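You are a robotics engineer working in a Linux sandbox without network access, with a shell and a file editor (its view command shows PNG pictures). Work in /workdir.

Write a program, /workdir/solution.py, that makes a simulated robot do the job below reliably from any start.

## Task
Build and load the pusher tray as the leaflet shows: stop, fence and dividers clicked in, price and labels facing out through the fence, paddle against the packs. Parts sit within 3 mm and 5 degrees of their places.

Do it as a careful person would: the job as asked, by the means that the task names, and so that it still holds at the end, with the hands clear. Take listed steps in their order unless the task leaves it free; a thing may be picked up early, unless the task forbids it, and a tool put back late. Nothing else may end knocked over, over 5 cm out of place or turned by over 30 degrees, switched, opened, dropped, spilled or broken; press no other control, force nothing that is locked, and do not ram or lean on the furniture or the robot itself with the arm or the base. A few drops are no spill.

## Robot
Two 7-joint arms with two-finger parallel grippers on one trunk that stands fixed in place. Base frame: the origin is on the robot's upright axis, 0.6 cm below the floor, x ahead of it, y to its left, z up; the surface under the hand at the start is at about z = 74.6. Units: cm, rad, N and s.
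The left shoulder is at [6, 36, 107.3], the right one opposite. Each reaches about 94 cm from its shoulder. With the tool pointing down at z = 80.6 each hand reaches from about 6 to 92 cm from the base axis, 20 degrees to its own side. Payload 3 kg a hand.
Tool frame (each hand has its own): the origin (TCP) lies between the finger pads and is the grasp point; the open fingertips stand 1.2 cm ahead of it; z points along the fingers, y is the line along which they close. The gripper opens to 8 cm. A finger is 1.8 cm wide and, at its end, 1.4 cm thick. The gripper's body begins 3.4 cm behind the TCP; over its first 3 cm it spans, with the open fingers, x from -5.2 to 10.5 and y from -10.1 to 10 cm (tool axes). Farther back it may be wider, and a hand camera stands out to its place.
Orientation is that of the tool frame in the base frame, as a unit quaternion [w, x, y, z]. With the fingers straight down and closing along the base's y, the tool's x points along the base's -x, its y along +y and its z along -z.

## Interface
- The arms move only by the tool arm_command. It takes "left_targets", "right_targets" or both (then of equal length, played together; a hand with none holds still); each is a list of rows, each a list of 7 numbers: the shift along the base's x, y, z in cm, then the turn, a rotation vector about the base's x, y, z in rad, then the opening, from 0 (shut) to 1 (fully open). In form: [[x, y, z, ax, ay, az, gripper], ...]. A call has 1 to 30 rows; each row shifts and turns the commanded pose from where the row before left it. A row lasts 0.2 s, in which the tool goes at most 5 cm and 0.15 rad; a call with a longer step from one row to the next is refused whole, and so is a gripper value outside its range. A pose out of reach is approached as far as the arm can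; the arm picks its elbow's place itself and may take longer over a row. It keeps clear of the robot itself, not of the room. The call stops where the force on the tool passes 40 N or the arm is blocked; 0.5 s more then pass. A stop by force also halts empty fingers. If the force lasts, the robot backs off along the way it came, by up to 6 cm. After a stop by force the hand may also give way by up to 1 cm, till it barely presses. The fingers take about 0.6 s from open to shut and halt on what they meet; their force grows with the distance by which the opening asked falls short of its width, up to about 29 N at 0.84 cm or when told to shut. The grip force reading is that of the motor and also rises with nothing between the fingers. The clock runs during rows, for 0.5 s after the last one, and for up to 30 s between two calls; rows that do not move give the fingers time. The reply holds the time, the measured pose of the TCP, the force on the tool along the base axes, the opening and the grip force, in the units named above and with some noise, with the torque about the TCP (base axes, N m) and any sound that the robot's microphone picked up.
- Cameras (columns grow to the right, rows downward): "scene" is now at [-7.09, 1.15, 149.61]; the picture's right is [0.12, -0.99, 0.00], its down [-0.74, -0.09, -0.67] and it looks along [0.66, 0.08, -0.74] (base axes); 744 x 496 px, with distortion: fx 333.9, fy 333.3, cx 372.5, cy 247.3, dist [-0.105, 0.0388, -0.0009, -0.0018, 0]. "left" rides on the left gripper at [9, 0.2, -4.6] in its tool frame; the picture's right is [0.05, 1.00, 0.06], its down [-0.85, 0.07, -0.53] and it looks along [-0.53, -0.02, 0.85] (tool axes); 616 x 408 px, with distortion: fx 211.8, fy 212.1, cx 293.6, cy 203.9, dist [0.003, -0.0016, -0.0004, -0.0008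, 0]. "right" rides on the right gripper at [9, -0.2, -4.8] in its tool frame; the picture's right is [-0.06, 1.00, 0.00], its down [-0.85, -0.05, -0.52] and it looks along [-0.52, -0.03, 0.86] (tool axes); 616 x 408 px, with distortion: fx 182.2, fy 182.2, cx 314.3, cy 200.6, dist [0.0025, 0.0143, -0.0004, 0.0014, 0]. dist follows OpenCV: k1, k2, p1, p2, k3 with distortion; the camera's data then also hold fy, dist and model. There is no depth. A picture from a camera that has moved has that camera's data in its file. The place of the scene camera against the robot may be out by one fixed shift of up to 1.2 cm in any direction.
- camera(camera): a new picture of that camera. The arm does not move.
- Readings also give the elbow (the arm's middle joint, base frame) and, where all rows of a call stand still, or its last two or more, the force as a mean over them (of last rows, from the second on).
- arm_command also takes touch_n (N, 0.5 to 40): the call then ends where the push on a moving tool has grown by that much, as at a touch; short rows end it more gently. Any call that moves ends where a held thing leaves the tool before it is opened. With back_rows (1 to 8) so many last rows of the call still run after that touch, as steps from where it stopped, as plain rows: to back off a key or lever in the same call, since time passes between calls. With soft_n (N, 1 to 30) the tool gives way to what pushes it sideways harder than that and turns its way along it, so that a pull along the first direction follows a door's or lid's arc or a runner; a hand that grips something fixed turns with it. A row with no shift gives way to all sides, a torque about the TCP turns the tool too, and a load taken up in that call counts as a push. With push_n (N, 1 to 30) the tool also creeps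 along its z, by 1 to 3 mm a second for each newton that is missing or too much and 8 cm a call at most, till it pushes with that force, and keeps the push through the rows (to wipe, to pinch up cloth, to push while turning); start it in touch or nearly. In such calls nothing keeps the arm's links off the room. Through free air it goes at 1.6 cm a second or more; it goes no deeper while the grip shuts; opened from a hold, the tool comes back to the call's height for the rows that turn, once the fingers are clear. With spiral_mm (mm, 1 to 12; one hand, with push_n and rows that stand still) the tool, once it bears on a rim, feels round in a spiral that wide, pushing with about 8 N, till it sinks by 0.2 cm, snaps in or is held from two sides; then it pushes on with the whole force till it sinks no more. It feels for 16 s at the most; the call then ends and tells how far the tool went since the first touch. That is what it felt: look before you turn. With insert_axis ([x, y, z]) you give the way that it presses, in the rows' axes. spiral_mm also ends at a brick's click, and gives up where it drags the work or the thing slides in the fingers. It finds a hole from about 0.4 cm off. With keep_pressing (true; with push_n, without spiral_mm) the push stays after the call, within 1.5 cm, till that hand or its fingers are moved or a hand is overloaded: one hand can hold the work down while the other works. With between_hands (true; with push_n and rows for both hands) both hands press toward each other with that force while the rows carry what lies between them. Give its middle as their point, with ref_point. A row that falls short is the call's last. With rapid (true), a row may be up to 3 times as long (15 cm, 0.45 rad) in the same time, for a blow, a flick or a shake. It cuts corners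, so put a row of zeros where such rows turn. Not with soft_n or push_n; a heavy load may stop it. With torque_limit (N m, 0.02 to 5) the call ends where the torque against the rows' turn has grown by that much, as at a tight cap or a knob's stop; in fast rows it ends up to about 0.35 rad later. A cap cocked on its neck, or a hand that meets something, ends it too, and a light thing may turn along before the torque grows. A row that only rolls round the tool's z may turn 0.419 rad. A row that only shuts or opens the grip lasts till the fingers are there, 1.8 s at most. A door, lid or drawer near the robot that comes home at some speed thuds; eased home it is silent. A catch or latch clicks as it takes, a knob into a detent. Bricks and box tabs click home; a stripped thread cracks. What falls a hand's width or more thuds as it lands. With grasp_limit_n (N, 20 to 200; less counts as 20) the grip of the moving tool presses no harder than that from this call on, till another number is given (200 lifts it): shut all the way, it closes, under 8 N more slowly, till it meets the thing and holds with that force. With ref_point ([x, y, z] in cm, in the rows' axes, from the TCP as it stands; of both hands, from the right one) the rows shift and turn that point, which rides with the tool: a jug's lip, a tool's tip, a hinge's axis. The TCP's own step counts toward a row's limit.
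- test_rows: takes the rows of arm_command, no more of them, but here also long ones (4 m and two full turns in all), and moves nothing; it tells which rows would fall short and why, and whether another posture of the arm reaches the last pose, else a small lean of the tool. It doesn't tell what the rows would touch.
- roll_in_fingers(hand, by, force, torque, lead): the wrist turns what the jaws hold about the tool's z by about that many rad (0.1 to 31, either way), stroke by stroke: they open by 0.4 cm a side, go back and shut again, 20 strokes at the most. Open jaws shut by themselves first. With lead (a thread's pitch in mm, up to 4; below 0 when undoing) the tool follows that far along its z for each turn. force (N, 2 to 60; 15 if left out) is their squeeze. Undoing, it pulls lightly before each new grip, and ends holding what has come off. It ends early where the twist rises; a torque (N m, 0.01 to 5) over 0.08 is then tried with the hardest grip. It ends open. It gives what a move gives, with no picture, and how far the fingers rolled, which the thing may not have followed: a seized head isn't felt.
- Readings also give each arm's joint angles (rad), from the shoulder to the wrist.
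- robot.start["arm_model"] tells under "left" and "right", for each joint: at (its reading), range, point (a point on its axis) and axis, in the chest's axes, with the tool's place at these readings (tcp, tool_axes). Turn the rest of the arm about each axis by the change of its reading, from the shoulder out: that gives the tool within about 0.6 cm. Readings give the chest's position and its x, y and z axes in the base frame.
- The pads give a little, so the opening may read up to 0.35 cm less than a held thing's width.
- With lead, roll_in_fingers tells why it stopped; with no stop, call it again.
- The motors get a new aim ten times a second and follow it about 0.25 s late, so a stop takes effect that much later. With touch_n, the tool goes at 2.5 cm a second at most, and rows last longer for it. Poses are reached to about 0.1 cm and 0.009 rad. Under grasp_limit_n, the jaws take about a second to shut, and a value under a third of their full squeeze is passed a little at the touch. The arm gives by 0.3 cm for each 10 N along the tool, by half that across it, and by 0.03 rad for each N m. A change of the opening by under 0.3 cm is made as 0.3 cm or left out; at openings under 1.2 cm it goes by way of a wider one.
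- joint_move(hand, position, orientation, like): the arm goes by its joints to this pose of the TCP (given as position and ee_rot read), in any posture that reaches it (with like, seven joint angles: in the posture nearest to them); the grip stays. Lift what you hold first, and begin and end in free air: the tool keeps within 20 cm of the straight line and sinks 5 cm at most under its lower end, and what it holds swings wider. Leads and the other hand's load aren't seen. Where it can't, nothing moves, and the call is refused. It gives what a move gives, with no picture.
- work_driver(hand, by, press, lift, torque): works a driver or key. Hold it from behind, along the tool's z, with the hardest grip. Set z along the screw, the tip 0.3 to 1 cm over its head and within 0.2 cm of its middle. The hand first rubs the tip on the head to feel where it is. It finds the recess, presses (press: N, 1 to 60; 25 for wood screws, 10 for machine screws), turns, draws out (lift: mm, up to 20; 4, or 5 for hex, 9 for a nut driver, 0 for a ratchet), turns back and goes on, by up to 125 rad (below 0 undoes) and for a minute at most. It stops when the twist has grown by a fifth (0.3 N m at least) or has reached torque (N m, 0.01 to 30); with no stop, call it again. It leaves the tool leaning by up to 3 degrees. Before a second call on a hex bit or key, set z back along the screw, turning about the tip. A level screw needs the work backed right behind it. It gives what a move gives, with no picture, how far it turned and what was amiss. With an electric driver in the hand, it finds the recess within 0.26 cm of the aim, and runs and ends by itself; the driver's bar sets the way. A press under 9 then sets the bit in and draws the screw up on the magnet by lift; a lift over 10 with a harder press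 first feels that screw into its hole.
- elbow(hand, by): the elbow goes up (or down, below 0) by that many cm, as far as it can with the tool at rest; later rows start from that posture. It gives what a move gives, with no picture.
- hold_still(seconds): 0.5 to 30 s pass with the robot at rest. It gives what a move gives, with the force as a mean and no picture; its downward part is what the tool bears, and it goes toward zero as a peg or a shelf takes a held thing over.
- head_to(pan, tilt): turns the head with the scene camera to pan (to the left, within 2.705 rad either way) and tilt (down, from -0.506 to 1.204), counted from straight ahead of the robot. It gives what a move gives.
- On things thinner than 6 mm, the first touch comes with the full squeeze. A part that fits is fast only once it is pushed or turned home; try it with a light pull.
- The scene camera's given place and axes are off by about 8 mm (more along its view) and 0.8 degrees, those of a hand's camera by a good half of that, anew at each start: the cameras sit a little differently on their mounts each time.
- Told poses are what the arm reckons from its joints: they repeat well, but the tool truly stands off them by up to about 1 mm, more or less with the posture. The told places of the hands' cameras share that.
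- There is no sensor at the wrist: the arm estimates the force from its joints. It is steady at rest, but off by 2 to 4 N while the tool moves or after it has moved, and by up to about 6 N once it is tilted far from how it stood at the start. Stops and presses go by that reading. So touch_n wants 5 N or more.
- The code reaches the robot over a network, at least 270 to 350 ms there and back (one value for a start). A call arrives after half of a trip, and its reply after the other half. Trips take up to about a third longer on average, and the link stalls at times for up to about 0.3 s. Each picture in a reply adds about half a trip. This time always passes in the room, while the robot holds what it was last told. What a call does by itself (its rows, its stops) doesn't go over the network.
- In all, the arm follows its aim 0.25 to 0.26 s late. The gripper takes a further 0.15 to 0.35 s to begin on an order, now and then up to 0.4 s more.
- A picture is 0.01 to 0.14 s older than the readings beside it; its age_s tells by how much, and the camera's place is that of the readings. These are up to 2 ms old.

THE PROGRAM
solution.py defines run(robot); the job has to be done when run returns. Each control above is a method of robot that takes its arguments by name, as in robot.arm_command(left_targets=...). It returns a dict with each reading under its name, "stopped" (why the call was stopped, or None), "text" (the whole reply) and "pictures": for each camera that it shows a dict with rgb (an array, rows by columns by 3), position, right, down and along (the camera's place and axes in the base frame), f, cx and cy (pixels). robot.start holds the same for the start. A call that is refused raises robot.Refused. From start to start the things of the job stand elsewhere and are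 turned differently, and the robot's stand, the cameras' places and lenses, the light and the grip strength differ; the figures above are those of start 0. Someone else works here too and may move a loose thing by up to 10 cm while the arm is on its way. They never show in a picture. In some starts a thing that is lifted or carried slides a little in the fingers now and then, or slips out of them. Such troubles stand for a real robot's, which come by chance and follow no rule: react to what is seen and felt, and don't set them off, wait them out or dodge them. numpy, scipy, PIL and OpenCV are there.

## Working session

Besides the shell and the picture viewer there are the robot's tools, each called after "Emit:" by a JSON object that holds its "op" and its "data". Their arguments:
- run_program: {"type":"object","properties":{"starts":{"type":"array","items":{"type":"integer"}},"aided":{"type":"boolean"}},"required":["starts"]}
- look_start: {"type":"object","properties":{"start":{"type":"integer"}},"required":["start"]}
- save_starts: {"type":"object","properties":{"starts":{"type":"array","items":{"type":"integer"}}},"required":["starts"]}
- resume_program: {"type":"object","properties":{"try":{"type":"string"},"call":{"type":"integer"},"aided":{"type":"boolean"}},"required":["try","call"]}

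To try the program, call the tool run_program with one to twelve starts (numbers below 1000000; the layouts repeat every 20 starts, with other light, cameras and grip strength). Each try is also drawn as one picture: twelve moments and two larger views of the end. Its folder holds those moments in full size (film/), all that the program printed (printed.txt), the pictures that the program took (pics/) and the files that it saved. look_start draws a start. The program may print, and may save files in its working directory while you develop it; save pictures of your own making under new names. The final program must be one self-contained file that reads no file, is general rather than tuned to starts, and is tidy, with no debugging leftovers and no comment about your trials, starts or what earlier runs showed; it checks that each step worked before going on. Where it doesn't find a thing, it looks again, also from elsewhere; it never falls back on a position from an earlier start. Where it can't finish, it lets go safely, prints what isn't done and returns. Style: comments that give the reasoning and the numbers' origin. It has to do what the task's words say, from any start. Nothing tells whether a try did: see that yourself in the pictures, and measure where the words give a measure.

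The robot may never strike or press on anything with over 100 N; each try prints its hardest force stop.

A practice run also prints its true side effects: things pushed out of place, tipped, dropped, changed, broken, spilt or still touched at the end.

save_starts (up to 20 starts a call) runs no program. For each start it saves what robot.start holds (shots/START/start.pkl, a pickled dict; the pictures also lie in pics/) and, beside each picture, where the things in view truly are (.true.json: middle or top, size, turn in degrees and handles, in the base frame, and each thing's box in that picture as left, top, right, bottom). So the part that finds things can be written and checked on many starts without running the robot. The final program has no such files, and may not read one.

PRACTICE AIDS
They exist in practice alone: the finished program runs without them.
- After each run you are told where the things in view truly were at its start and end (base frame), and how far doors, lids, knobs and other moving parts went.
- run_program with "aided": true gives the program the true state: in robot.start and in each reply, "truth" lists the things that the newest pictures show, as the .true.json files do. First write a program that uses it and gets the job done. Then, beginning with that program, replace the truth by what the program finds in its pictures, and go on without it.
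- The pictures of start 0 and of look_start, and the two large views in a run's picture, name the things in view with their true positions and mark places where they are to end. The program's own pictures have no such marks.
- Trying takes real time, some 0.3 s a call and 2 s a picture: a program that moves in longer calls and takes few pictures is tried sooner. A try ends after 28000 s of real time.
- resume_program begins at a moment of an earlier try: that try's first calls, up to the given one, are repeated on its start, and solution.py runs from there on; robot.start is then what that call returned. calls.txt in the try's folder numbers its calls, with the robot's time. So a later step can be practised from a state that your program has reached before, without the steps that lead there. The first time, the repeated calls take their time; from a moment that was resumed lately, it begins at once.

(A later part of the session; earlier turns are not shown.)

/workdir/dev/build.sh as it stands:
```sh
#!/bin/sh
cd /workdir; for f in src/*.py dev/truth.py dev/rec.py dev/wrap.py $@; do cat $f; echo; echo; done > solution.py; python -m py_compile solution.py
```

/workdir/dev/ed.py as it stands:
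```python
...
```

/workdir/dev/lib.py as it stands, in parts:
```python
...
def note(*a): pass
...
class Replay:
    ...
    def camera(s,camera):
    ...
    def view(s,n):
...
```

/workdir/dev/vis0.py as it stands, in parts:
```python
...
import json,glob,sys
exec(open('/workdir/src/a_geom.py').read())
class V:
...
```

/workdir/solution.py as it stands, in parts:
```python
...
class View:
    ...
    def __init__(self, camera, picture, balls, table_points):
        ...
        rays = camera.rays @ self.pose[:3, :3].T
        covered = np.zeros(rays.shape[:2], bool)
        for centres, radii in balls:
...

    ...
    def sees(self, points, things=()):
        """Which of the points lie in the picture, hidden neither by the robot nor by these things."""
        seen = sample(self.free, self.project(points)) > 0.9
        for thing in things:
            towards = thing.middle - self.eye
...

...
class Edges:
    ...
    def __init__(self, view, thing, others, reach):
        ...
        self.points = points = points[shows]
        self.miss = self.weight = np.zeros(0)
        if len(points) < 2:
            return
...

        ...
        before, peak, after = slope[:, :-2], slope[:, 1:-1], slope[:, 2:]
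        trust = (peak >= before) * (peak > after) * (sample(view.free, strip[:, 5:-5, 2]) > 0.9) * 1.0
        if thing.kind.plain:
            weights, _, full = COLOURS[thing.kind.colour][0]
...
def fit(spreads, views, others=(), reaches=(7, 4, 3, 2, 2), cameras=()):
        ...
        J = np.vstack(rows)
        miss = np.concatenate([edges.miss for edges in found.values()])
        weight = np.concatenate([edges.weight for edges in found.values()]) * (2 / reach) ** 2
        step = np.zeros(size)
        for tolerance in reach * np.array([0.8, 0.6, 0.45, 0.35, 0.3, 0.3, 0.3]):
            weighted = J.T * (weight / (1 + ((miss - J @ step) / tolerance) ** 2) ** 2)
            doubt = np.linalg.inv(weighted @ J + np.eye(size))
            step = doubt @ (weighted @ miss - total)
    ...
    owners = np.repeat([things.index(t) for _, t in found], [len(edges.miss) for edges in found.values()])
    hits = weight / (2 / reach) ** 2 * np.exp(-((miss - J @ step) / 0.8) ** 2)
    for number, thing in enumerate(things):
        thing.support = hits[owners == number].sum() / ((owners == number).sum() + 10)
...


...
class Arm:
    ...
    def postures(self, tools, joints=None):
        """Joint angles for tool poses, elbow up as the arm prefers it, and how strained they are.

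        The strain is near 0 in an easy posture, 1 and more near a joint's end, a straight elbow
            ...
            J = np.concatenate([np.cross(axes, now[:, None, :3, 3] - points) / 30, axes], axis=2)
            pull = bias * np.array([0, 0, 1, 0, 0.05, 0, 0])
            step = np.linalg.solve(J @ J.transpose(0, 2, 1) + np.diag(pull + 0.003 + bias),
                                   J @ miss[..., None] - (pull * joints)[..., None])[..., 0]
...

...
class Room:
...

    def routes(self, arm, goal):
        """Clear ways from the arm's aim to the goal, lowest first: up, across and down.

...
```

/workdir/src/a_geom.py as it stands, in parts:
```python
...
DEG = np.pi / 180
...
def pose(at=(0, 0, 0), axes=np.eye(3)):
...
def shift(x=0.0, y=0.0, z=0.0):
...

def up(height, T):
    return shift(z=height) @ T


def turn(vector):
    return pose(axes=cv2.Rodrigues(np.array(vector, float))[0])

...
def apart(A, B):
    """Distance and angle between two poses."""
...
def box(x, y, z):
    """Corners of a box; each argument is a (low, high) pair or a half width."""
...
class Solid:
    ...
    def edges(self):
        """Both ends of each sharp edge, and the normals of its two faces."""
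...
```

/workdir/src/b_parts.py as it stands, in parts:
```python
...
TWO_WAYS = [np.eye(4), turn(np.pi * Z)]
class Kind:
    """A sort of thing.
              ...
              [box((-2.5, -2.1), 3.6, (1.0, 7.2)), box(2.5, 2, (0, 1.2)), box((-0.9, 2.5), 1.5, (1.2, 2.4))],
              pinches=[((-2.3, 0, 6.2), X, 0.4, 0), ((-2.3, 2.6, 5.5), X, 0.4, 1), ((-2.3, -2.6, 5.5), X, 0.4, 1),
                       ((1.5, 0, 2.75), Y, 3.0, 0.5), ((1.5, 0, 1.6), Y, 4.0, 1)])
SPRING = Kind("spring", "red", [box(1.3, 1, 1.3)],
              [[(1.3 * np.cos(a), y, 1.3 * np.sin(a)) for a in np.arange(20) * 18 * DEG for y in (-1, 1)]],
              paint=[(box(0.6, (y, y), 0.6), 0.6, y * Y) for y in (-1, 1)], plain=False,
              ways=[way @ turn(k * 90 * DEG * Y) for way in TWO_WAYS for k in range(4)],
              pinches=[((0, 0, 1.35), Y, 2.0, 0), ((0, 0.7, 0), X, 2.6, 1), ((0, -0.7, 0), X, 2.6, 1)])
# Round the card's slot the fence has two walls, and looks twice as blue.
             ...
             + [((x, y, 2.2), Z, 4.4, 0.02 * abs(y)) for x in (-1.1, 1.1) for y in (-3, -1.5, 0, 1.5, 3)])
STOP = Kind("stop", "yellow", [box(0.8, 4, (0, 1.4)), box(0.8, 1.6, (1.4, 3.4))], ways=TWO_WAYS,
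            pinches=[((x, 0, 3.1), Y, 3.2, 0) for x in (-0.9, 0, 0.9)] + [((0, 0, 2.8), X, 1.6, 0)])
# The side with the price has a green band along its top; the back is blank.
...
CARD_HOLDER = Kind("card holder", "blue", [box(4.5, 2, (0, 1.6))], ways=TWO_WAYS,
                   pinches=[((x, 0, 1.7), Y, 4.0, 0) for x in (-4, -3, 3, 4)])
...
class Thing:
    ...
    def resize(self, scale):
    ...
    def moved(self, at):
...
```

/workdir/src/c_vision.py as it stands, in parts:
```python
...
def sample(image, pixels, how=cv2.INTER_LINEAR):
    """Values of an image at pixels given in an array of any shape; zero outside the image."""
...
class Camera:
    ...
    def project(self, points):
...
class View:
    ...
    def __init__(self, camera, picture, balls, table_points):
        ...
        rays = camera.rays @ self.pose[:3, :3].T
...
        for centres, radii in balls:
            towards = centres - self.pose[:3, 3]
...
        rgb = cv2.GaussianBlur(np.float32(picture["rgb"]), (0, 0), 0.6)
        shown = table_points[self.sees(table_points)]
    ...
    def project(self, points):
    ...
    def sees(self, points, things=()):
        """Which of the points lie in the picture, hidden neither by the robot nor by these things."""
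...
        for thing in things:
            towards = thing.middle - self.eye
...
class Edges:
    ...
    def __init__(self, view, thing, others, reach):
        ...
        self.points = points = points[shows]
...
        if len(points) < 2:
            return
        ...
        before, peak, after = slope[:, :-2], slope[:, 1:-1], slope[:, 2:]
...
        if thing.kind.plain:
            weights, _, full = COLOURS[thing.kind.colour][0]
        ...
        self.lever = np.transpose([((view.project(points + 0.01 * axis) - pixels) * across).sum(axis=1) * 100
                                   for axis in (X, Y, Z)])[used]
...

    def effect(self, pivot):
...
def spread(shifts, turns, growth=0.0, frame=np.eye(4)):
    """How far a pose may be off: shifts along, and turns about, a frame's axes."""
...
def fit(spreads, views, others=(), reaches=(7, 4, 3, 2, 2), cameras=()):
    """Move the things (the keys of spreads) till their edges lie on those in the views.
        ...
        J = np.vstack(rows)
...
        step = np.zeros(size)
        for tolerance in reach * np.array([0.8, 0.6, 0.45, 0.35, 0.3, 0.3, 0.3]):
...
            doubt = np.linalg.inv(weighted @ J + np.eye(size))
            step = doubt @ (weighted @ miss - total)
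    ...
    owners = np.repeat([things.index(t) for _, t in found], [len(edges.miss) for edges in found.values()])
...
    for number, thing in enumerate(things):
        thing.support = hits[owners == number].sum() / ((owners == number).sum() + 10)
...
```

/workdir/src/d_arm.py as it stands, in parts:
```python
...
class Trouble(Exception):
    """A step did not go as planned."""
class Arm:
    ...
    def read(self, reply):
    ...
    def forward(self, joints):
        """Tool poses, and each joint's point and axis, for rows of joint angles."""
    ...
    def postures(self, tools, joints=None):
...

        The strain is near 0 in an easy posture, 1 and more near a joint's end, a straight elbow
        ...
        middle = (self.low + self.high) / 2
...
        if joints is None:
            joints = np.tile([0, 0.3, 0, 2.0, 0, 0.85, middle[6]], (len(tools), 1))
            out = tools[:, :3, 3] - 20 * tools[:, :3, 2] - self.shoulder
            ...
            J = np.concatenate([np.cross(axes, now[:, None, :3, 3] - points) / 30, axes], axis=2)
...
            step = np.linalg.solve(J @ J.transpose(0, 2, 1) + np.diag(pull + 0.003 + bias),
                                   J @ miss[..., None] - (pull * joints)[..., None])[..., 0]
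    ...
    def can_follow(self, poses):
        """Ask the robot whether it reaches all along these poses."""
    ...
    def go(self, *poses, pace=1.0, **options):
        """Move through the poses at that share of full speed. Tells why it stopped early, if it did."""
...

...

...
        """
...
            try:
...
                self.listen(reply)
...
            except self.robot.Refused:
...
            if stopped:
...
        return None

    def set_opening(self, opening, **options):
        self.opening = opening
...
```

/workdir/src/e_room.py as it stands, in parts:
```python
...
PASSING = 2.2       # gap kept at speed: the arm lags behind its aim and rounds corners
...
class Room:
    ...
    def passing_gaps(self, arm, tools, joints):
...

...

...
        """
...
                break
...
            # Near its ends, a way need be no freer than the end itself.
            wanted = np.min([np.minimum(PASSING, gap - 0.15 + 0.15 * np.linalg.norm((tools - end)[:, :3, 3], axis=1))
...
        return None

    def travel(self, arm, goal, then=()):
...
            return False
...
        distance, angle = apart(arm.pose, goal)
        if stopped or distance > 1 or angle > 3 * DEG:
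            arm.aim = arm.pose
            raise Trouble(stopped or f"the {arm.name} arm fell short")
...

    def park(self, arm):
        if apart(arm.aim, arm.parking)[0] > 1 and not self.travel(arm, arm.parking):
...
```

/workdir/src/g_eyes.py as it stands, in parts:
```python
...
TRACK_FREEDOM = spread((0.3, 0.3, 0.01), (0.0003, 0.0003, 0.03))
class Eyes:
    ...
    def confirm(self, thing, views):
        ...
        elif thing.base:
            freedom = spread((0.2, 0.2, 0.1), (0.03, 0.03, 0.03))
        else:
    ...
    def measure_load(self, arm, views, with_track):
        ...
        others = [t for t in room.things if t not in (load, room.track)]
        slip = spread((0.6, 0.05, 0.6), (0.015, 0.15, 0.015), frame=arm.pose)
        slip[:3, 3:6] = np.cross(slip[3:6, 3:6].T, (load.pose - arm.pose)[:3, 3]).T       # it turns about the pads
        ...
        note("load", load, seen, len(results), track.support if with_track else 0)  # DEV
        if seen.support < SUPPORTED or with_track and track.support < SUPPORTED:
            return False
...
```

```bash
cd /workdir && python - <<'EOF'
import re
def sub(f,a,b):
    s=open(f).read(); assert s.count(a)==1,(f,a[:60],s.count(a)); open(f,'w').write(s.replace(a,b))
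def between(f,a,b,new):
    s=open(f).read(); i=s.index(a); j=s.index(b,i); open(f,'w').write(s[:i]+new+s[j:])
open('dev/ed.py','w').write('''def sub(f,a,b):
    f='/workdir/src/'+f; s=open(f).read(); assert s.count(a)==1,(f,a[:60],s.count(a)); open(f,'w').write(s.replace(a,b))
def between(f,a,b,new):
    f='/workdir/src/'+f; s=open(f).read(); assert s.count(a)==1,(f,a[:60],s.count(a)); i=s.index(a); j=s.index(b,i) if b else len(s); open(f,'w').write(s[:i]+new+s[j:])
''')
exec(open('dev/ed.py').read())
# geometry
sub('h_hands.py','''def up(height, T):
    return shift(z=height) @ T


''','')
sub('a_geom.py','''def turn(vector):''','''def up(height, T):
    return shift(z=height) @ T


def turn(vector):''')
# arm
sub('d_arm.py','''        """Joint angles for tool poses, elbow up as the arm prefers it, and how strained they are.
''','''        """Joint angles for tool poses, and how strained they are: elbow up, or nearest to those given.
''')
sub('d_arm.py','''        if joints is None:
            joints = np.tile''','''        upright = np.array([0, 0, 1, 0, 0.05, 0, 0]) * (joints is None)
        if joints is None:
            joints = np.tile''')
sub('d_arm.py','''            pull = bias * np.array([0, 0, 1, 0, 0.05, 0, 0])
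''','''            pull = bias * upright
''')
sub('d_arm.py','''    def set_opening(self''','''    def swing(self, joints, goal):
        """Go to the goal with each joint running straight to its angle. Tells why it stopped early, if it did.

        Rows would leave the posture to the arm, whose shoulder then drifts till it turns over.
        Legs of one radian at most keep the tool near enough to their chords for joint_move.
        """
        postures = np.linspace(self.joints, joints, 2 + int(abs(joints - self.joints)[:6].max()))[1:]
        for posture, tool in zip(postures, [*self.forward(postures)[0][:-1], goal]):
            try:
                reply = self.robot.joint_move(hand=self.name, position=tool[:3, 3].tolist(), like=posture.tolist(),
                                              orientation=np.roll(Rotation.from_matrix(tool[:3, :3]).as_quat(), 1).tolist())
                self.listen(reply)
                stopped = reply["stopped"]
                self.aim = self.pose if stopped else tool
            except self.robot.Refused:
                note("refused", None, None, *tool[:3, 3])  # DEV
                stopped = self.go(*self.forward(np.linspace(self.joints, posture, 9))[0][1:-1], tool, pace=0.6)
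            if stopped:
                return stopped
        return None

    def set_opening(self''')
between('e_room.py','    def routes(self, arm, goal):','    def park(self, arm):','''    def route(self, arm, goal):
        """The lowest clear way to the goal: straight up, across by the joints, and straight down.

        Gives the tool poses at both ends of the way across and the joint angles at its end, or None.
        """
        ends = arm.aim, goal
        at_ends = self.passing_gaps(arm, ends, [arm.joints, arm.postures(goal)[0][0]])
        for height in min(T[2, 3] for T in ends) + np.array([0, 3, 6, 9, 13, 17, 22, 28, 35]):
            rise, fall = [[up(z, T) for z in np.linspace(0, lift, 1 + int(np.ceil(lift / 2.5)))]
                          for T in ends for lift in [max(height - T[2, 3], 0)]]
            rising, rise_strain = arm.postures(rise, np.tile(arm.joints, (len(rise), 1)))
            falling, fall_strain = arm.postures(fall)
            if np.isinf([*rise_strain[2:], *fall_strain]).any():
                break
            # So many cm, at most, does the hand move for one radian of each joint.
            length = (abs(falling[-1] - rising[-1]) * [80, 80, 60, 60, 35, 35, 12]).max()
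            across = np.linspace(rising[-1], falling[-1], 3 + int(length / 2.5))[1:-1]
            tools, joints = np.array([*rise, *arm.forward(across)[0], *fall]), np.vstack([rising, across, falling])
            # Near its ends, a way need be no freer than the end itself.
            wanted = np.min([np.minimum(PASSING, gap - 0.15 + 0.15 * np.linalg.norm((tools - end)[:, :3, 3], axis=1))
                             for gap, end in zip(at_ends, ends)], axis=0)
            if (self.passing_gaps(arm, tools, joints) >= wanted).all():
                return rise[-1], fall[-1], falling[-1]
        return None

    def travel(self, arm, goal, then=()):
        """Take the arm to the goal. Tells whether there is a way, and it reaches the poses meant to follow."""
        route = self.route(arm, goal)
        if not route:
            return False
        lifted, over, joints = route
        pace, stopped = 0.5 if arm.load else 0.8, None
        if lifted[2, 3] > arm.aim[2, 3] or not arm.load and abs(arm.width - arm.opening) > 0.3:
            stopped = arm.go(lifted, pace=pace)
        stopped = stopped or arm.swing(joints, over)
        if not stopped and over[2, 3] > goal[2, 3]:
            stopped = arm.go(goal, pace=pace)
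        distance, angle = apart(arm.pose, goal)
        if stopped or distance > 1 or angle > 3 * DEG:
            arm.aim = arm.pose
            raise Trouble(stopped or f"the {arm.name} arm fell short")
        return not then or arm.can_follow(then)

''')
# vision: depth-aware mask
between('c_vision.py','        covered = np.zeros(rays.shape[:2], bool)','        rgb = cv2.GaussianBlur(np.float32(picture','''        # How far the camera sees along each ray before it meets the robot.
        depth = np.full(rays.shape[:2], 999.0)
        for centres, radii in balls:
            towards = centres - self.pose[:3, 3]
            far = np.linalg.norm(towards, axis=1)
            shows = (far > radii + 0.35) & (towards @ self.pose[:3, 2] > 2.5)
            meets = rays @ towards[shows].T > np.sqrt((far ** 2 - (radii + 0.35) ** 2)[shows])
            depth = np.minimum(depth, np.where(meets, (far - radii)[shows], 999).min(axis=2, initial=999))
        self.depth = cv2.resize(np.float32(depth), tuple(camera.size), interpolation=cv2.INTER_NEAREST)
        self.depth[:3] = self.depth[-3:] = self.depth[:, :3] = self.depth[:, -3:] = 0
        self.free = np.float32(self.depth > 900)
''')
sub('c_vision.py','''        seen = sample(self.free, self.project(points)) > 0.9
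''','''        seen = sample(self.depth, self.project(points), cv2.INTER_NEAREST) > np.linalg.norm(points - self.eye, axis=1)
''')
sub('c_vision.py','''        trust = (peak >= before) * (peak > after) * (sample(view.free, strip[:, 5:-5, 2]) > 0.9) * 1.0
''','''        far = np.linalg.norm(points - view.eye, axis=1, keepdims=True)
        trust = (peak >= before) * (peak > after) * (sample(view.depth, strip[:, 5:-5, 2], cv2.INTER_NEAREST) > far) * 1.0
''')
sub('c_vision.py','''        self.miss = self.weight = np.zeros(0)
''','''        self.miss = self.weight = self.blur = np.zeros(0)
''')
sub('c_vision.py','''                                   for axis in (X, Y, Z)])[used]
''','''                                   for axis in (X, Y, Z)])[used]
        # From close by, the half millimetre by which a part differs from its model outweighs a pixel.
        self.blur = np.hypot(0.9, 0.06 * np.linalg.norm(self.lever, axis=1))
''')
sub('c_vision.py','''        miss = np.concatenate([edges.miss for edges in found.values()])
        weight = np.concatenate([edges.weight for edges in found.values()]) * (2 / reach) ** 2
''','''        miss, weight, blur = np.hstack([[edges.miss, edges.weight, edges.blur] for edges in found.values()])
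''')
sub('c_vision.py','''            weighted = J.T * (weight / (1 + ((miss - J @ step) / tolerance) ** 2) ** 2)
''','''            weighted = J.T * (weight * (2 / reach / blur / (1 + ((miss - J @ step) / (tolerance * blur)) ** 2)) ** 2)
''')
sub('c_vision.py','''    hits = weight / (2 / reach) ** 2 * np.exp(-((miss - J @ step) / 0.8) ** 2)
''','''    hits = weight * np.exp(-((miss - J @ step) / (0.8 * blur)) ** 2)
''')
EOF
sed -n 1,200p runs/009_start1/notes.txt | grep -v strayed | tail -n +22 | cut -c1-130
```

```text
  40   104 survey                 
  40   104 STEP fit_paddle               45.53
  40   104 plan     paddle        0.20 -1.00 1.00 0.00
  42   138 confirm  paddle        sup 0.83 moved 0.04 0.8 err(0.03 0.06 -0.09|0 t0) 0.96
  44   141 confirm  paddle        sup 0.78 moved 0.02 0.1 err(0.02 0.06 -0.11|0 t0) 0.95
  47   149 grip     paddle        0.43 0.39 0.04 0.01 0.24
  52   161 load     paddle        sup 0.72 moved 0.19 3.1 err(-0.04 0.02 -0.08|3 t4) 1.00 0.82
  61   174 lower    paddle        0.00 0.03 0.03 -0.05
  65   185 load     paddle        sup 0.70 moved 0.06 0.5 err(0.04 0.06 -0.02|1 t0) 1.00 0.81
  65   185 slide    paddle        0.00 1.00 0.10 -3.40 3.70 0.01 0.06 0.11 0.07 -0.03
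  67   189 load     paddle        sup 0.74 moved 0.01 0.2 err(0.03 0.02 -0.02|1 t0) 1.00 0.85
  67   189 slide    paddle        0.00 1.00 -1.30 -4.40 6.20 0.01 0.08 0.01 0.08 -0.03
  69   191 load     paddle        sup 0.74 moved 0.03 0.0 err(0.06 0.05 -0.04|1 t0) 1.00 0.85
  69   191 slide    paddle        0.00 1.00 0.70 -3.00 4.80 0.01 0.10 0.01 0.09 -0.04
  73   196 confirm  track         sup 0.84 moved 0.03 0.0 err(0.06 0.03 -0.02|0 t0) 0.95
  73   196 confirm  paddle        sup 0.80 moved 0.05 0.1 err(0.07 0.04 -0.09|1 t0) 0.95
  73   196 check    paddle        1.00 0.12 0.01
  73   196 STEP fit_spring               47.03
  73   196 plan     spring        1.60 1.00 1.00 0.00
  76   208 confirm  spring holder sup 0.88 moved 0.08 0.1 err(0.03 0.01 -0.02|0 t0) 0.97
  76   208 confirm  spring        sup 0.64 moved 0.04 0.2 err(0.01 0.04 -0.06|0 t90) 0.00
  78   212 confirm  spring holder sup 0.79 moved 0.03 0.1 err(0.02 0.03 -0.04|0 t0) 0.98
  78   212 confirm  spring        sup 0.64 moved 0.04 0.0 err(0.01 0.06 -0.05|0 t90) 0.00
  81   219 grip     spring        1.87 1.95 -0.02 -0.02 0.08
  86   231 load     spring        sup 0.40 moved 0.07 9.8 err(-0.03 0.08 -0.05|10 t90) 7.00 0.91
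  86   231 confirm  track         sup 0.91 moved 0.03 0.1 err(0.04 0.02 -0.03|0 t0) 0.94
  90   239 load     spring        sup 0.42 moved 0.16 9.6 err(0.02 0.22 0.06|10 t90) 7.00 0.91
  99   255 lower    spring        0.00 0.07 -0.02 0.20
 104   259 confirm  track         sup 0.90 moved 0.01 0.0 err(0.04 0.03 -0.03|0 t0) 0.96
 104   259 confirm  paddle        sup 0.78 moved 0.25 0.8 err(0.01 0.01 -0.16|1 t0) 0.97
 104   259 confirm  spring        sup 0.65 moved 0.12 0.2 err(-0.05 0.03 -0.13|1 t90) 0.00
 104   259 check    spring        1.00 0.19 0.01
 104   259 STEP click_in               50.66
 104   259 plan     fence         9.73 1.00 0.00 0.00
 107   272 confirm  fence         sup 0.67 moved 0.16 0.4 err(-0.10 0.01 0.03|180 t90) 0.96
 109   277 confirm  fence         sup 0.72 moved 0.11 0.3 err(0.01 0.05 0.03|180 t90) 0.96
 112   284 grip     fence         4.21 4.28 -0.07 0.03 -0.02
 116   294 load     fence         sup 0.67 moved 0.04 0.6 err(-0.05 -0.02 0.03|119 t91) 1.00 0.00
 120   302 down     fence         -0.01
 123   306 plan     fence         2.12 -1.00 1.00 0.00
 127   320 confirm  fence         sup 0.46 moved 0.09 1.6 err(-0.06 -0.06 -0.06|119 t90) 0.88
 129   323 confirm  fence         sup 0.61 moved 0.07 0.3 err(-0.06 -0.13 -0.06|119 t90) 0.89
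 132   333 grip     fence         1.17 1.17 0.09 0.10 -0.01
 138   349 load     fence         sup 0.76 moved 0.08 0.7 err(0.01 -0.05 -0.06|0 t0) 1.00 0.84
 147   362 lower    fence         0.00 -0.00 -0.03 0.13
 155   380 press    fence         1.00 0.04 -0.02 0.25
 158   383 pressed  fence         1.00 -3.40 -6.10 13.70 0.02 -0.01 0.13
 160   386 STEP click_in               54.13
 160   386 plan     stop          3.67 -1.00 1.00 0.00
 162   392 confirm  stop          sup 0.57 moved 0.09 0.2 err(-0.11 -0.00 -0.01|0 t90) 0.95
 164   397 confirm  stop          sup 0.43 moved 0.05 0.0 err(-0.10 -0.05 -0.02|0 t90) 0.96
 167   404 grip     stop          3.04 3.11 0.02 -0.00 -0.02
 173   420 load     stop          sup 0.63 moved 0.09 5.9 err(-0.01 -0.02 -0.05|6 t0) 2.00 0.89
 182   434 lower    stop          0.00 -0.01 -0.10 0.32
 190   454 press    stop          1.00 0.06 -0.00 0.21
 195   459 pressed  stop          1.00 -4.90 7.40 17.70 0.07 -0.01 0.06
 197   462 STEP fit_card               55.08
 199   467 confirm  card holder   sup 0.76 moved 0.08 0.1 err(-0.06 -0.02 -0.02|0 t0) 0.93
 199   467 confirm  price card    sup 0.73 moved 0.30 2.1 err(0.07 -0.03 -0.25|180 t3) 0.00
 199   467 card     price card    0.00
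 199   467 plan     price card    1.64 -1.00 1.00 0.00
 202   481 confirm  card holder   sup 0.87 moved 0.03 0.1 err(-0.05 0.01 -0.02|0 t0) 0.96
 202   481 confirm  price card    sup 0.76 moved 0.08 0.4 err(0.01 0.00 -0.25|2 t3) 0.00
 204   485 confirm  card holder   sup 0.81 moved 0.03 0.1 err(-0.06 0.03 -0.04|0 t0) 0.96
 204   485 confirm  price card    sup 0.68 moved 0.01 0.9 err(-0.01 0.01 -0.28|3 t3) 0.00
 208   493 grip     price card    0.16 0.19 0.03 -0.02 -0.07
 209 !!! Trouble: the right arm has no clear way
 210   498 plan     price card    0.75 -1.00 1.00 0.00
 210 !!! Trouble: the right arm has no clear way
 211   502 plan     price card    0.75 -1.00 1.00 0.00
 211 !!! Trouble: the right arm has no clear way
 212   505 plan     price card    0.75 -1.00 1.00 0.00
 212 !!! Trouble: the right arm has no clear way
 213   508 plan     price card    0.75 -1.00 1.00 0.00
 213 !!! Trouble: the right arm has no clear way
 214   511 plan     price card    0.75 -1.00 1.00 0.00
 214 !!! Trouble: the right arm has no clear way
 214   511 STEP finish               58.04
 214 !!! Trouble: there is no way to move the price card
 215 !!! Trouble: there is no way to move the price card
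 216 !!! Trouble: there is no way to move the price card
 217 !!! Trouble: there is no way to move the price card
 218 !!! Trouble: there is no way to move the price card
 219 !!! Trouble: there is no way to move the price card
 219 !!! Not done: put the price card in; leave the card's holder where it was; click the first divider in; click the second divid
 219   526 END                    58.15
```

```bash
cd /workdir && python - <<'EOF'
exec(open('dev/ed.py').read())
sub('b_parts.py','((-2.3, 0, 6.2), X, 0.4, 0)','((-2.3, 0, 6.7), X, 0.4, 0)')
sub('b_parts.py','''STOP = Kind("stop", "yellow", [box(0.8, 4, (0, 1.4)), box(0.8, 1.6, (1.4, 3.4))], ways=TWO_WAYS,''',
'''STOP = Kind("stop", "yellow", [box(0.8, 4, (0, 1.4)), box(0.8, 1.6, (1.4, 3.4))],
            [box(0.76, 3.96, (0.04, 1.36)), box(0.76, 1.56, (1.36, 3.36))], ways=TWO_WAYS,''')
sub('b_parts.py','''((0, -0.7, 0), X, 2.6, 1)])''','''((0, -0.7, 0), X, 2.6, 1)], spacing=0.2)''')
sub('g_eyes.py','freedom = spread((0.2, 0.2, 0.1), (0.03, 0.03, 0.03))','freedom = spread((0.2, 0.2, 0.005 if thing.base.kind is CARD_HOLDER else 0.1), (0.03, 0.03, 0.03))')
between('g_eyes.py','        slip = spread((0.6, 0.05, 0.6)','        if seen.support < SUPPORTED or with_track','''        turning = load.kind is not SPRING       # it is round, so that its turn neither shows nor matters
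        slip = spread((0.6, 0.05, 0.6), (0.015, 0.12 * turning, 0.015), frame=arm.pose)
        slip[:3, 3:6] = np.cross(slip[3:6, 3:6].T, (load.pose - arm.pose)[:3, 3]).T       # it turns about the pads
        results = []
        for x, z, angle in [(0, 0, 0), (0, 1, 0), (1, 0, 0), (-1, 0, 0), (0, 0, 0.2), (0, 0, -0.2), (0, -1, 0)]:
            seen = load.moved(arm.pose @ shift(x, 0, z) @ turn(angle * turning * Y) @ arm.hold)
            track = room.track.moved(room.track.pose)
            fit({seen: slip, track: TRACK_FREEDOM} if with_track else {seen: slip}, views, others, (12, 8, 5, 3, 2, 2))
            results.append((seen.support - 0.06 * bool(results), seen, track))       # a slip is the exception
            if seen.support > 0.7:
                break
        _, seen, track = max(results, key=lambda result: result[0])
        note("load", load, seen, len(results), track.support if with_track else 0)  # DEV
''')
EOF
sh dev/build.sh
```

```text
(no output)
```

Emit:
{"op": "run_program", "data": {"starts": [0,1,2,4,5,7], "aided": true}}

```text
start 0: the program ran to its end; ended at 1021 s after 626 calls; force stops 0; side effects: none; picture: runs/011_start0/film.png
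truly, at the start (base frame, cm): pusher track middle [60.4, -0.3, 75.6], turned -83.0 degrees; pusher paddle middle [78.4, -19.4, 78.1], turned 46.0 degrees; coil spring middle [63.2, -31.2, 76.6], turned 59.0 degrees; sprout price card middle [75.1, 23.2, 77.6], turned -34.0 degrees; slim sprout pack middle [50.5, -27.5, 79.3], turned 103.0 degrees; slim sprout pack middle [60.1, 25.0, 79.3], turned -77.0 degrees; slim sprout pack middle [45.5, 35.7, 79.3], turned -173.0 degrees; rear stop middle [78.8, -30.3, 75.4], turned -10.0 degrees; clear fence middle [44.3, 22.5, 75.2], turned -92.0 degrees; lane divider middle [44.7, -2.6, 77.3], turned -85.0 degrees; lane divider middle [49.3, -5.3, 77.3], turned -93.0 degrees; spring holder middle [63.2, -31.2, 75.4], turned -121.0 degrees; card holder middle [75.0, 23.1, 75.4], turned -34.0 degrees; leaflet middle [91.3, -6.2, 88.7], turned -76.0 degrees
truly, at the end (base frame, cm): pusher track middle [60.5, -0.3, 75.6], turned -83.0 degrees; pusher paddle middle [61.0, -3.7, 79.3], turned -83.0 degrees; coil spring middle [61.1, -4.5, 78.3], turned 97.0 degrees; sprout price card middle [75.1, 23.2, 77.6], turned -34.0 degrees; slim sprout pack middle [50.5, -27.5, 79.3], turned 103.0 degrees; slim sprout pack middle [60.1, 25.0, 79.3], turned -77.0 degrees; slim sprout pack middle [45.5, 35.7, 79.3], turned -173.0 degrees; rear stop middle [78.8, -30.3, 75.4], turned -10.0 degrees; clear fence middle [59.0, 13.1, 77.3], turned 97.0 degrees; lane divider middle [44.7, -2.6, 77.3], turned -85.0 degrees; lane divider middle [49.3, -5.3, 77.3], turned -93.0 degrees; plum middle [36.9, 89.8, 77.6], turned 3.0 degrees; plum middle [43.6, 91.3, 77.6], turned 93.0 degrees
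[55] Trouble: the paddle has slipped out of the fingers
[73] Trouble: stopped (right hand): the held thing left the tool; the commanded pose is now the measured one
[163] Trouble: the fence has slipped out of the fingers
[271] Trouble: the fence did not click
[349] Trouble: the fence did not click
[430] Trouble: the fence did not click
[509] Trouble: the fence did not click
[589] Trouble: the fence did not click
[591] Not done: click the fence in; click the stop in; put the price card in; leave the card's holder where it was;

start 1: the program ran to its end; ended at 865 s after 484 calls; force stops 0; side effects: none; picture: runs/011_start1/film.png
truly, at the start (base frame, cm): pusher track middle [44.3, -5.5, 74.1], turned -81.0 degrees; pusher paddle middle [63.8, -25.8, 76.7], turned -41.0 degrees; coil spring middle [41.6, -30.0, 75.1], turned 99.0 degrees; sprout price card middle [44.5, 21.4, 76.2], turned -74.0 degrees; slim sprout pack middle [56.7, 20.3, 77.8], turned 26.0 degrees; slim sprout pack middle [27.0, -22.2, 77.8], turned -92.0 degrees; slim sprout pack middle [54.1, 33.5, 77.8], turned -99.0 degrees; rear stop middle [52.4, -30.6, 73.9], turned 73.0 degrees; clear fence middle [38.5, 20.0, 73.7], turned 10.0 degrees; lane divider middle [27.5, -4.1, 75.8], turned -95.0 degrees; lane divider middle [32.4, -12.5, 75.8], turned -88.0 degrees; spring holder middle [41.6, -30.0, 73.9], turned -81.0 degrees; card holder middle [44.4, 21.3, 73.9], turned -74.0 degrees; leaflet middle [74.7, 6.3, 85.7], turned -97.0 degrees
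truly, at the end (base frame, cm): pusher track middle [44.3, -5.5, 74.1], turned -81.0 degrees; pusher paddle middle [44.9, -8.9, 77.8], turned -81.0 degrees; coil spring middle [45.0, -9.8, 76.9], turned 99.0 degrees; sprout price card middle [42.2, 7.8, 77.8], turned -171.0 degrees; slim sprout pack middle [42.6, 5.0, 79.7], turned -171.0 degrees; slim sprout pack middle [44.1, -4.2, 79.7], turned -171.0 degrees; slim sprout pack middle [43.3, 0.5, 79.7], turned -171.0 degrees; rear stop middle [46.1, -16.8, 75.4], turned -81.0 degrees; clear fence middle [42.2, 7.8, 75.9], turned 99.0 degrees; lane divider middle [38.9, -5.1, 76.4], turned -81.0 degrees; lane divider middle [49.3, -3.5, 76.4], turned -81.0 degrees; plum middle [40.7, 89.7, 76.1], turned -9.0 degrees; plum middle [47.5, 89.7, 76.1], turned 81.0 degrees
[270] Trouble: the left arm has no clear way
[271] Trouble: the left arm has no clear way
[456] The tray is built and loaded.

start 2: the program ran to its end; ended at 259 s after 107 calls; force stops 0; side effects: pt paddle is still touched; picture: runs/011_start2/film.png
truly, at the start (base frame, cm): pusher track middle [55.9, -15.9, 74.5], turned -109.0 degrees; pusher paddle middle [74.0, 26.7, 77.0], turned -111.0 degrees; coil spring middle [48.8, -38.5, 75.5], turned 89.0 degrees; sprout price card middle [58.8, -38.3, 76.6], turned 76.0 degrees; slim sprout pack middle [71.8, 5.0, 78.2], turned 64.0 degrees; slim sprout pack middle [54.7, 7.2, 78.2], turned -51.0 degrees; slim sprout pack middle [34.6, -30.9, 78.2], turned 78.0 degrees; rear stop middle [64.3, -46.1, 74.3], turned 111.0 degrees; clear fence middle [44.5, 6.9, 74.1], turned -59.0 degrees; lane divider middle [37.0, -12.0, 76.2], turned -86.0 degrees; lane divider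 middle [43.4, -15.5, 76.2], turned -108.0 degrees; spring holder middle [48.8, -38.5, 74.3], turned -91.0 degrees; card holder middle [58.9, -38.4, 74.3], turned 76.0 degrees; leaflet middle [84.7, -22.9, 87.6], turned -96.0 degrees
truly, at the end (base frame, cm): pusher track middle [55.9, -15.9, 74.5], turned -109.0 degrees; pusher paddle middle [39.5, 63.0, 110.1], turned -146.0 degrees; coil spring middle [48.8, -38.5, 75.5], turned 89.0 degrees; sprout price card middle [58.8, -38.3, 76.6], turned 76.0 degrees; slim sprout pack middle [71.8, 5.0, 78.2], turned 64.0 degrees; slim sprout pack middle [54.7, 7.2, 78.2], turned -51.0 degrees; slim sprout pack middle [34.6, -30.9, 78.2], turned 78.0 degrees; rear stop middle [64.3, -46.1, 74.3], turned 111.0 degrees; clear fence middle [44.5, 6.9, 74.1], turned -59.0 degrees; lane divider middle [37.0, -12.0, 76.2], turned -86.0 degrees; lane divider middle [43.4, -15.5, 76.2], turned -108.0 degrees; plum middle [60.7, 78.1, 76.5], turned -16.0 degrees; spring holder middle [48.8, -38.5, 74.3], turned -91.0 degrees
[58] Trouble: the left arm has no clear way
[59] Trouble: the left arm has no clear way
[63] Trouble: the paddle has slipped out of the fingers
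[79] Trouble: the fingers missed the paddle
[89] Trouble: the fingers missed the paddle
[99] Trouble: the fingers missed the paddle
[102] Not done: slide the paddle on; put the spring in; click the fence in; click the stop in; put the price card in

start 4: the program ran to its end; ended at 2336 s after 1092 calls; force stops 0; side effects: none; picture: runs/011_start4/film.png
truly, at the start (base frame, cm): pusher track middle [57.0, -1.7, 75.8], turned -113.0 degrees; pusher paddle middle [69.8, 35.4, 78.6], turned 55.0 degrees; coil spring middle [48.3, -28.0, 76.9], turned 88.0 degrees; sprout price card middle [37.5, -23.7, 78.1], turned -110.0 degrees; slim sprout pack middle [74.9, 21.2, 79.8], turned 179.0 degrees; slim sprout pack middle [55.4, 23.2, 79.8], turned -138.0 degrees; slim sprout pack middle [62.1, -24.8, 79.8], turned -67.0 degrees; rear stop middle [48.2, -40.6, 75.6], turned -165.0 degrees; clear fence middle [41.3, 28.2, 75.4], turned 120.0 degrees; lane divider middle [36.8, 3.3, 77.6], turned -94.0 degrees; lane divider middle [43.7, 4.1, 77.6], turned -96.0 degrees; spring holder middle [48.3, -28.0, 75.6], turned -92.0 degrees; card holder middle [37.4, -23.7, 75.6], turned -110.0 degrees; leaflet middle [81.3, -9.0, 88.6], turned -92.0 degrees
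truly, at the end (base frame, cm): pusher track middle [56.9, -1.6, 75.8], turned -113.0 degrees; pusher paddle middle [55.3, -5.0, 79.9], turned -113.0 degrees; coil spring middle [55.0, -5.9, 78.8], turned 67.0 degrees; sprout price card middle [37.5, -23.7, 78.1], turned -110.0 degrees; slim sprout pack middle [74.9, 21.2, 79.8], turned 179.0 degrees; slim sprout pack middle [55.4, 23.2, 79.8], turned -138.0 degrees; slim sprout pack middle [62.1, -24.8, 79.8], turned -67.0 degrees; rear stop middle [48.2, -40.6, 75.6], turned -165.0 degrees; clear fence middle [41.3, 28.2, 75.4], turned 120.0 degrees; lane divider middle [36.8, 3.3, 77.6], turned -94.0 degrees; lane divider middle [43.7, 4.1, 77.6], turned -96.0 degrees
[267] Trouble: could not get hold of the fence
[419] Trouble: could not get hold of the fence
[571] Trouble: could not get hold of the fence
[723] Trouble: could not get hold of the fence
[875] Trouble: could not get hold of the fence
[1027] Trouble: could not get hold of the fence
[1028] Not done: click the fence in; click the stop in; put the price card in; leave the card's holder where it was;

start 5: the program ran to its end; ended at 462 s after 224 calls; force stops 0; side effects: none; picture: runs/011_start5/film.png
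truly, at the start (base frame, cm): pusher track middle [66.4, -9.7, 74.3], turned -75.0 degrees; pusher paddle middle [69.6, -30.8, 76.9], turned -145.0 degrees; coil spring middle [62.9, -35.7, 75.3], turned 103.0 degrees; sprout price card middle [55.4, 25.0, 76.4], turned 28.0 degrees; slim sprout pack middle [57.1, 14.2, 78.1], turned 128.0 degrees; slim sprout pack middle [49.9, -35.4, 78.1], turned 121.0 degrees; slim sprout pack middle [55.8, 35.0, 78.1], turned -124.0 degrees; rear stop middle [81.0, -44.0, 74.1], turned 157.0 degrees; clear fence middle [42.1, 16.5, 73.9], turned -79.0 degrees; lane divider middle [45.7, -10.5, 76.0], turned -86.0 degrees; lane divider middle [54.0, -4.1, 76.0], turned -80.0 degrees; card holder middle [55.4, 24.9, 74.1], turned 28.0 degrees; spring holder middle [62.9, -35.7, 74.1], turned -80.0 degrees
truly, at the end (base frame, cm): pusher track middle [66.5, -9.7, 74.3], turned -74.0 degrees; pusher paddle middle [72.6, -44.1, 76.9], turned -29.0 degrees; coil spring middle [62.9, -35.7, 75.3], turned 103.0 degrees; sprout price card middle [55.4, 25.0, 76.4], turned 28.0 degrees; slim sprout pack middle [57.1, 14.2, 78.1], turned 128.0 degrees; slim sprout pack middle [49.9, -35.4, 78.1], turned 121.0 degrees; slim sprout pack middle [55.8, 35.0, 78.1], turned -124.0 degrees; rear stop middle [81.0, -44.0, 74.1], turned 157.0 degrees; clear fence middle [42.1, 16.5, 73.9], turned -79.0 degrees; lane divider middle [45.7, -10.5, 76.0], turned -86.0 degrees; lane divider middle [54.0, -4.1, 76.0], turned -80.0 degrees; plum middle [41.3, 80.6, 76.3], turned 0.0 degrees; plum middle [48.0, 81.7, 76.3], turned 91.0 degrees; plum middle [46.8, 88.4, 76.3], turned -106.0 degrees
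[79] Trouble: the right arm has no clear way
[104] Trouble: the paddle does not slide on to the rail
[129] Trouble: the paddle does not slide on to the rail
[154] Trouble: the paddle does not slide on to the rail
[179] Trouble: the paddle does not slide on to the rail
[204] Trouble: the paddle does not slide on to the rail
[217] Not done: slide the paddle on; put the spring in; click the fence in; click the stop in; put the price card in

start 7: the program ran to its end; ended at 412 s after 144 calls; force stops 0; side effects: pt fence is still touched; picture: runs/011_start7/film.png
truly, at the start (base frame, cm): pusher track middle [48.0, -9.2, 74.1], turned -93.0 degrees; pusher paddle middle [51.7, -31.0, 76.8], turned 113.0 degrees; coil spring middle [40.5, -34.7, 75.2], turned 95.0 degrees; sprout price card middle [33.4, -34.8, 76.3], turned -68.0 degrees; slim sprout pack middle [55.5, 12.9, 78.0], turned 0.0 degrees; slim sprout pack middle [49.0, 22.0, 78.0], turned 23.0 degrees; slim sprout pack middle [57.9, 34.4, 78.0], turned -110.0 degrees; rear stop middle [32.6, 16.7, 74.0], turned -120.0 degrees; clear fence middle [60.3, -40.1, 73.7], turned 97.0 degrees; lane divider middle [28.0, -13.9, 75.9], turned -91.0 degrees; lane divider middle [32.4, -4.5, 75.9], turned -92.0 degrees; spring holder middle [40.5, -34.7, 74.0], turned -85.0 degrees; leaflet middle [71.5, -5.4, 85.5], turned -92.0 degrees; card holder middle [33.2, -34.8, 74.0], turned -68.0 degrees
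truly, at the end (base frame, cm): pusher track middle [48.0, -9.2, 74.1], turned -93.0 degrees; pusher paddle middle [47.8, -12.8, 78.1], turned -93.0 degrees; coil spring middle [47.8, -13.7, 77.0], turned 87.0 degrees; sprout price card middle [33.4, -34.8, 76.3], turned -68.0 degrees; slim sprout pack middle [55.5, 12.9, 78.0], turned 0.0 degrees; slim sprout pack middle [49.0, 22.0, 78.0], turned 23.0 degrees; slim sprout pack middle [57.9, 34.4, 78.0], turned -110.0 degrees; rear stop middle [32.6, 16.7, 74.0], turned -120.0 degrees; clear fence middle [50.3, -33.0, 119.8], turned -30.0 degrees; lane divider middle [28.0, -13.9, 75.9], turned -91.0 degrees; lane divider middle [32.4, -4.5, 75.9], turned -92.0 degrees; plum middle [43.5, 85.4, 76.1], turned -10.0 degrees; plum middle [50.3, 85.4, 76.1], turned 81.0 degrees
[128] Trouble: the fence has slid too far in the fingers
[129] Trouble: there is no way to move the fence
[130] Trouble: there is no way to move the fence
[131] Trouble: there is no way to move the fence
[132] Trouble: there is no way to move the fence
[133] Trouble: there is no way to move the fence
[133] Trouble: there is no way to move the fence
[134] Trouble: there is no way to move the fence
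[135] Trouble: there is no way to move the fence
[136] Trouble: there is no way to move the fence
[137] Trouble: there is no way to move the fence
[138] Trouble: there is no way to move the fence
[138] Not done: click the fence in; click the stop in; put the price card in; leave the card's holder where it was;
```

```bash
cd /workdir; cat > dev/n.sh <<'EOF'
#!/bin/sh
# n.sh RUN:START from to
awk -v a=$2 -v b=$3 '$1>=a && $1<=b' /workdir/runs/$(echo $1 | sed 's/:/_start/')/notes.txt | grep -v -e strayed | sed 's/  */ /g' | cut -c1-150
EOF
chmod +x dev/n.sh; dev/n.sh 011:0 41 275
```

```text
 46 88 search divider sup 0.76 mer 0.87 err(-0.24 -0.03 -0.01|0 t0) 
 46 88 search divider sup 0.75 mer 0.86 err(-0.11 -0.13 0.01|0 t0) 
 46 88 search paddle sup 0.69 mer 0.79 err(0.26 -0.26 0.08|1 t0) 
 46 88 search stop sup 0.70 mer 0.78 err(0.16 -0.21 0.03|0 t90) 
 46 88 search spring holder sup 0.73 mer 0.81 err(0.04 -0.06 0.04|0 t0) 
 46 88 search card holder sup 0.66 mer 0.74 
 46 88 search pack sup 0.67 mer 0.72 err(-0.15 -0.01 0.08|0 t0) 
 46 88 search pack sup 0.67 mer 0.68 err(0.02 0.14 0.09|1 t0) 
 46 88 search pack sup 0.61 mer 0.64 err(-0.12 -0.07 0.08|0 t0) 
 46 88 search fence sup 0.47 mer 0.70 err(-0.14 -0.03 0.01|180 t90) 
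 46 88 search divider sup 0.74 mer 0.86 err(-0.24 -0.04 -0.01|0 t0) 
 46 88 search divider sup 0.71 mer 0.84 err(-0.11 -0.11 0.01|0 t0) 
 46 88 search paddle sup 0.69 mer 0.79 err(0.26 -0.26 0.08|1 t0) 
 46 88 search stop sup 0.70 mer 0.78 err(0.16 -0.21 0.03|0 t90) 
 46 88 search spring holder sup 0.69 mer 0.79 err(-0.08 -0.20 0.05|1 t0) 
 46 88 search card holder sup 0.65 mer 0.74 
 46 88 search pack sup 0.67 mer 0.72 err(-0.15 -0.01 0.08|0 t0) 
 46 88 search pack sup 0.66 mer 0.67 err(-0.00 0.15 0.08|1 t0) 
 46 88 search pack sup 0.59 mer 0.61 err(-0.14 -0.04 0.07|0 t0) 
 46 88 search fence sup 0.46 mer 0.70 err(-0.14 -0.03 0.01|180 t90) 
 46 88 survey 
 46 88 STEP fit_paddle 50.65
 46 88 plan paddle 0.18 -1.00 1.00 0.00
 49 123 confirm paddle sup 0.71 moved 0.37 0.3 err(0.01 0.01 0.07|1 t0) 0.92
 51 126 confirm paddle sup 0.76 moved 0.04 0.5 err(-0.00 0.05 0.07|0 t0) 0.92
 54 133 grip paddle 0.34 0.40 0.02 0.02 0.01
 55 !!! Trouble: the paddle has slipped out of the fingers
 64 149 search paddle sup 0.61 mer 0.74 err(0.06 -0.02 0.09|1 t0) 
 64 149 plan paddle 0.18 -1.00 1.00 0.00
 66 154 confirm paddle sup 0.70 moved 0.03 1.1 err(0.08 0.01 0.09|0 t0) 0.92
 68 158 confirm paddle sup 0.77 moved 0.02 0.4 err(0.07 0.02 0.09|0 t0) 0.92
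 71 164 grip paddle 0.34 0.40 0.02 -0.02 -0.01
 73 !!! Trouble: stopped (right hand): the held thing left the tool; the commanded pose is now the measured one
 82 183 search paddle sup 0.64 mer 0.79 err(-0.21 0.35 -1.07|0 t0) 
 82 183 plan paddle 0.18 1.00 1.00 0.00
 87 193 confirm paddle sup 0.60 moved 0.80 0.7 err(0.59 0.37 -1.06|0 t0) 0.94
 89 197 confirm paddle sup 0.56 moved 0.51 0.3 err(0.99 0.69 -1.06|1 t0) 0.89
 92 204 grip paddle 0.39 0.40 0.04 -0.02 -0.08
 97 212 load paddle sup 0.72 moved 1.75 0.4 err(-0.03 -0.02 0.12|1 t0) 1.00 0.80
 106 224 lower paddle 0.00 0.03 0.00 0.06
 110 229 load paddle sup 0.67 moved 0.02 0.5 err(-0.12 -0.03 0.16|1 t1) 7.00 0.87
 110 229 slide paddle 0.00 1.00 -0.20 -1.30 3.10 0.00 -0.02 0.04 0.01 0.06
 113 234 load paddle sup 0.70 moved 0.04 0.7 err(-0.14 -0.03 0.18|1 t1) 1.00 0.83
 113 234 slide paddle 0.00 1.00 0.60 -2.40 3.00 -0.01 -0.03 -0.06 -0.05 0.06
 116 237 load paddle sup 0.69 moved 0.02 0.1 err(-0.11 0.03 0.18|1 t1) 7.00 0.84
 116 237 slide paddle 0.00 1.00 0.50 -2.20 3.00 -0.02 -0.02 -0.02 -0.05 0.06
 121 243 confirm track sup 0.80 moved 0.03 0.0 err(-0.06 0.02 0.02|0 t0) 0.96
 121 243 confirm paddle sup 0.74 moved 0.18 0.6 err(-0.02 -0.04 0.04|0 t0) 0.94
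 121 243 check paddle 1.00 0.09 0.01
 121 243 STEP fit_spring 56.61
 121 243 plan spring 2.06 -1.00 1.00 0.00
 125 253 confirm spring holder sup 0.88 moved 0.17 0.2 err(-0.04 -0.04 0.05|0 t0) 0.97
 125 253 confirm spring sup 0.68 moved 0.04 0.2 err(-0.07 -0.07 0.06|1 t90) 0.00
 127 258 confirm spring holder sup 0.85 moved 0.06 0.1 err(-0.08 -0.06 0.09|0 t0) 0.97
 127 258 confirm spring sup 0.75 moved 0.12 0.1 err(-0.08 -0.03 0.19|1 t90) 0.00
 130 264 grip spring 1.88 1.99 0.01 0.03 -0.02
 137 274 load spring sup 0.65 moved 0.08 0.1 err(0.01 -0.11 0.12|1 t90) 7.00 0.88
 143 286 lower spring 0.00 0.05 0.01 0.16
 148 290 confirm track sup 0.89 moved 0.00 0.0 err(0.03 -0.09 0.03|0 t0) 0.96
 148 290 confirm paddle sup 0.66 moved 0.16 0.4 err(-0.01 0.11 0.03|1 t0) 0.97
 148 290 confirm spring sup 0.65 moved 0.02 0.3 err(-0.04 0.06 0.18|0 t90) 0.00
 148 290 check spring 1.00 0.23 0.01
 148 290 STEP click_in 59.01
 148 290 plan fence 10.80 -1.00 0.00 0.00
 153 304 confirm fence sup 0.64 moved 0.24 0.4 err(0.09 -0.06 0.02|180 t90) 0.94
 155 309 confirm fence sup 0.57 moved 0.22 0.1 err(-0.12 -0.00 0.02|180 t90) 0.92
 158 316 grip fence 4.26 4.38 0.01 0.01 0.02
 163 !!! Trouble: the fence has slipped out of the fingers
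 173 345 search fence sup 0.66 mer 0.78 err(0.11 0.16 0.02|1 t90) 
 173 345 plan fence 11.01 -1.00 0.00 0.00
 179 362 confirm fence sup 0.62 moved 0.27 0.1 err(-0.16 0.15 0.02|1 t90) 0.87
 181 368 confirm fence sup 0.43 moved 0.07 0.8 err(-0.09 0.14 0.04|1 t90) 0.80
 184 374 grip fence 4.26 4.38 -0.06 0.00 0.03
 190 385 load fence sup 0.65 moved 0.67 1.7 err(-0.00 0.14 -0.11|119 t90) 7.00 0.00
 194 393 down fence -0.14
 197 397 plan fence 3.08 -1.00 1.00 0.00
 201 402 confirm fence sup 0.72 moved 0.33 0.3 err(0.15 -0.11 -0.05|120 t90) 0.83
 203 405 confirm fence sup 0.81 moved 0.03 0.6 err(0.15 -0.08 -0.05|120 t90) 0.85
 206 414 grip fence 1.18 1.19 0.07 -0.07 -0.05
 214 428 load fence sup 0.68 moved 0.12 0.5 err(0.04 -0.00 0.10|90 t180) 7.00 0.71
 223 442 lower fence 0.00 -0.04 0.02 -0.03
 235 466 press fence 1.00 0.03 0.01 -0.06
 242 473 pressed fence 0.00 -9.70 2.50 31.10 0.08 -0.05 -0.08
 249 487 press fence 1.00 0.02 -0.02 -0.06
 256 494 pressed fence 0.00 -9.80 4.70 31.10 0.05 -0.07 -0.08
 262 505 press fence 1.00 -0.05 -0.00 -0.06
 269 512 pressed fence 0.00 -12.10 3.30 33.60 -0.01 -0.03 -0.08
 271 !!! Trouble: the fence did not click
```

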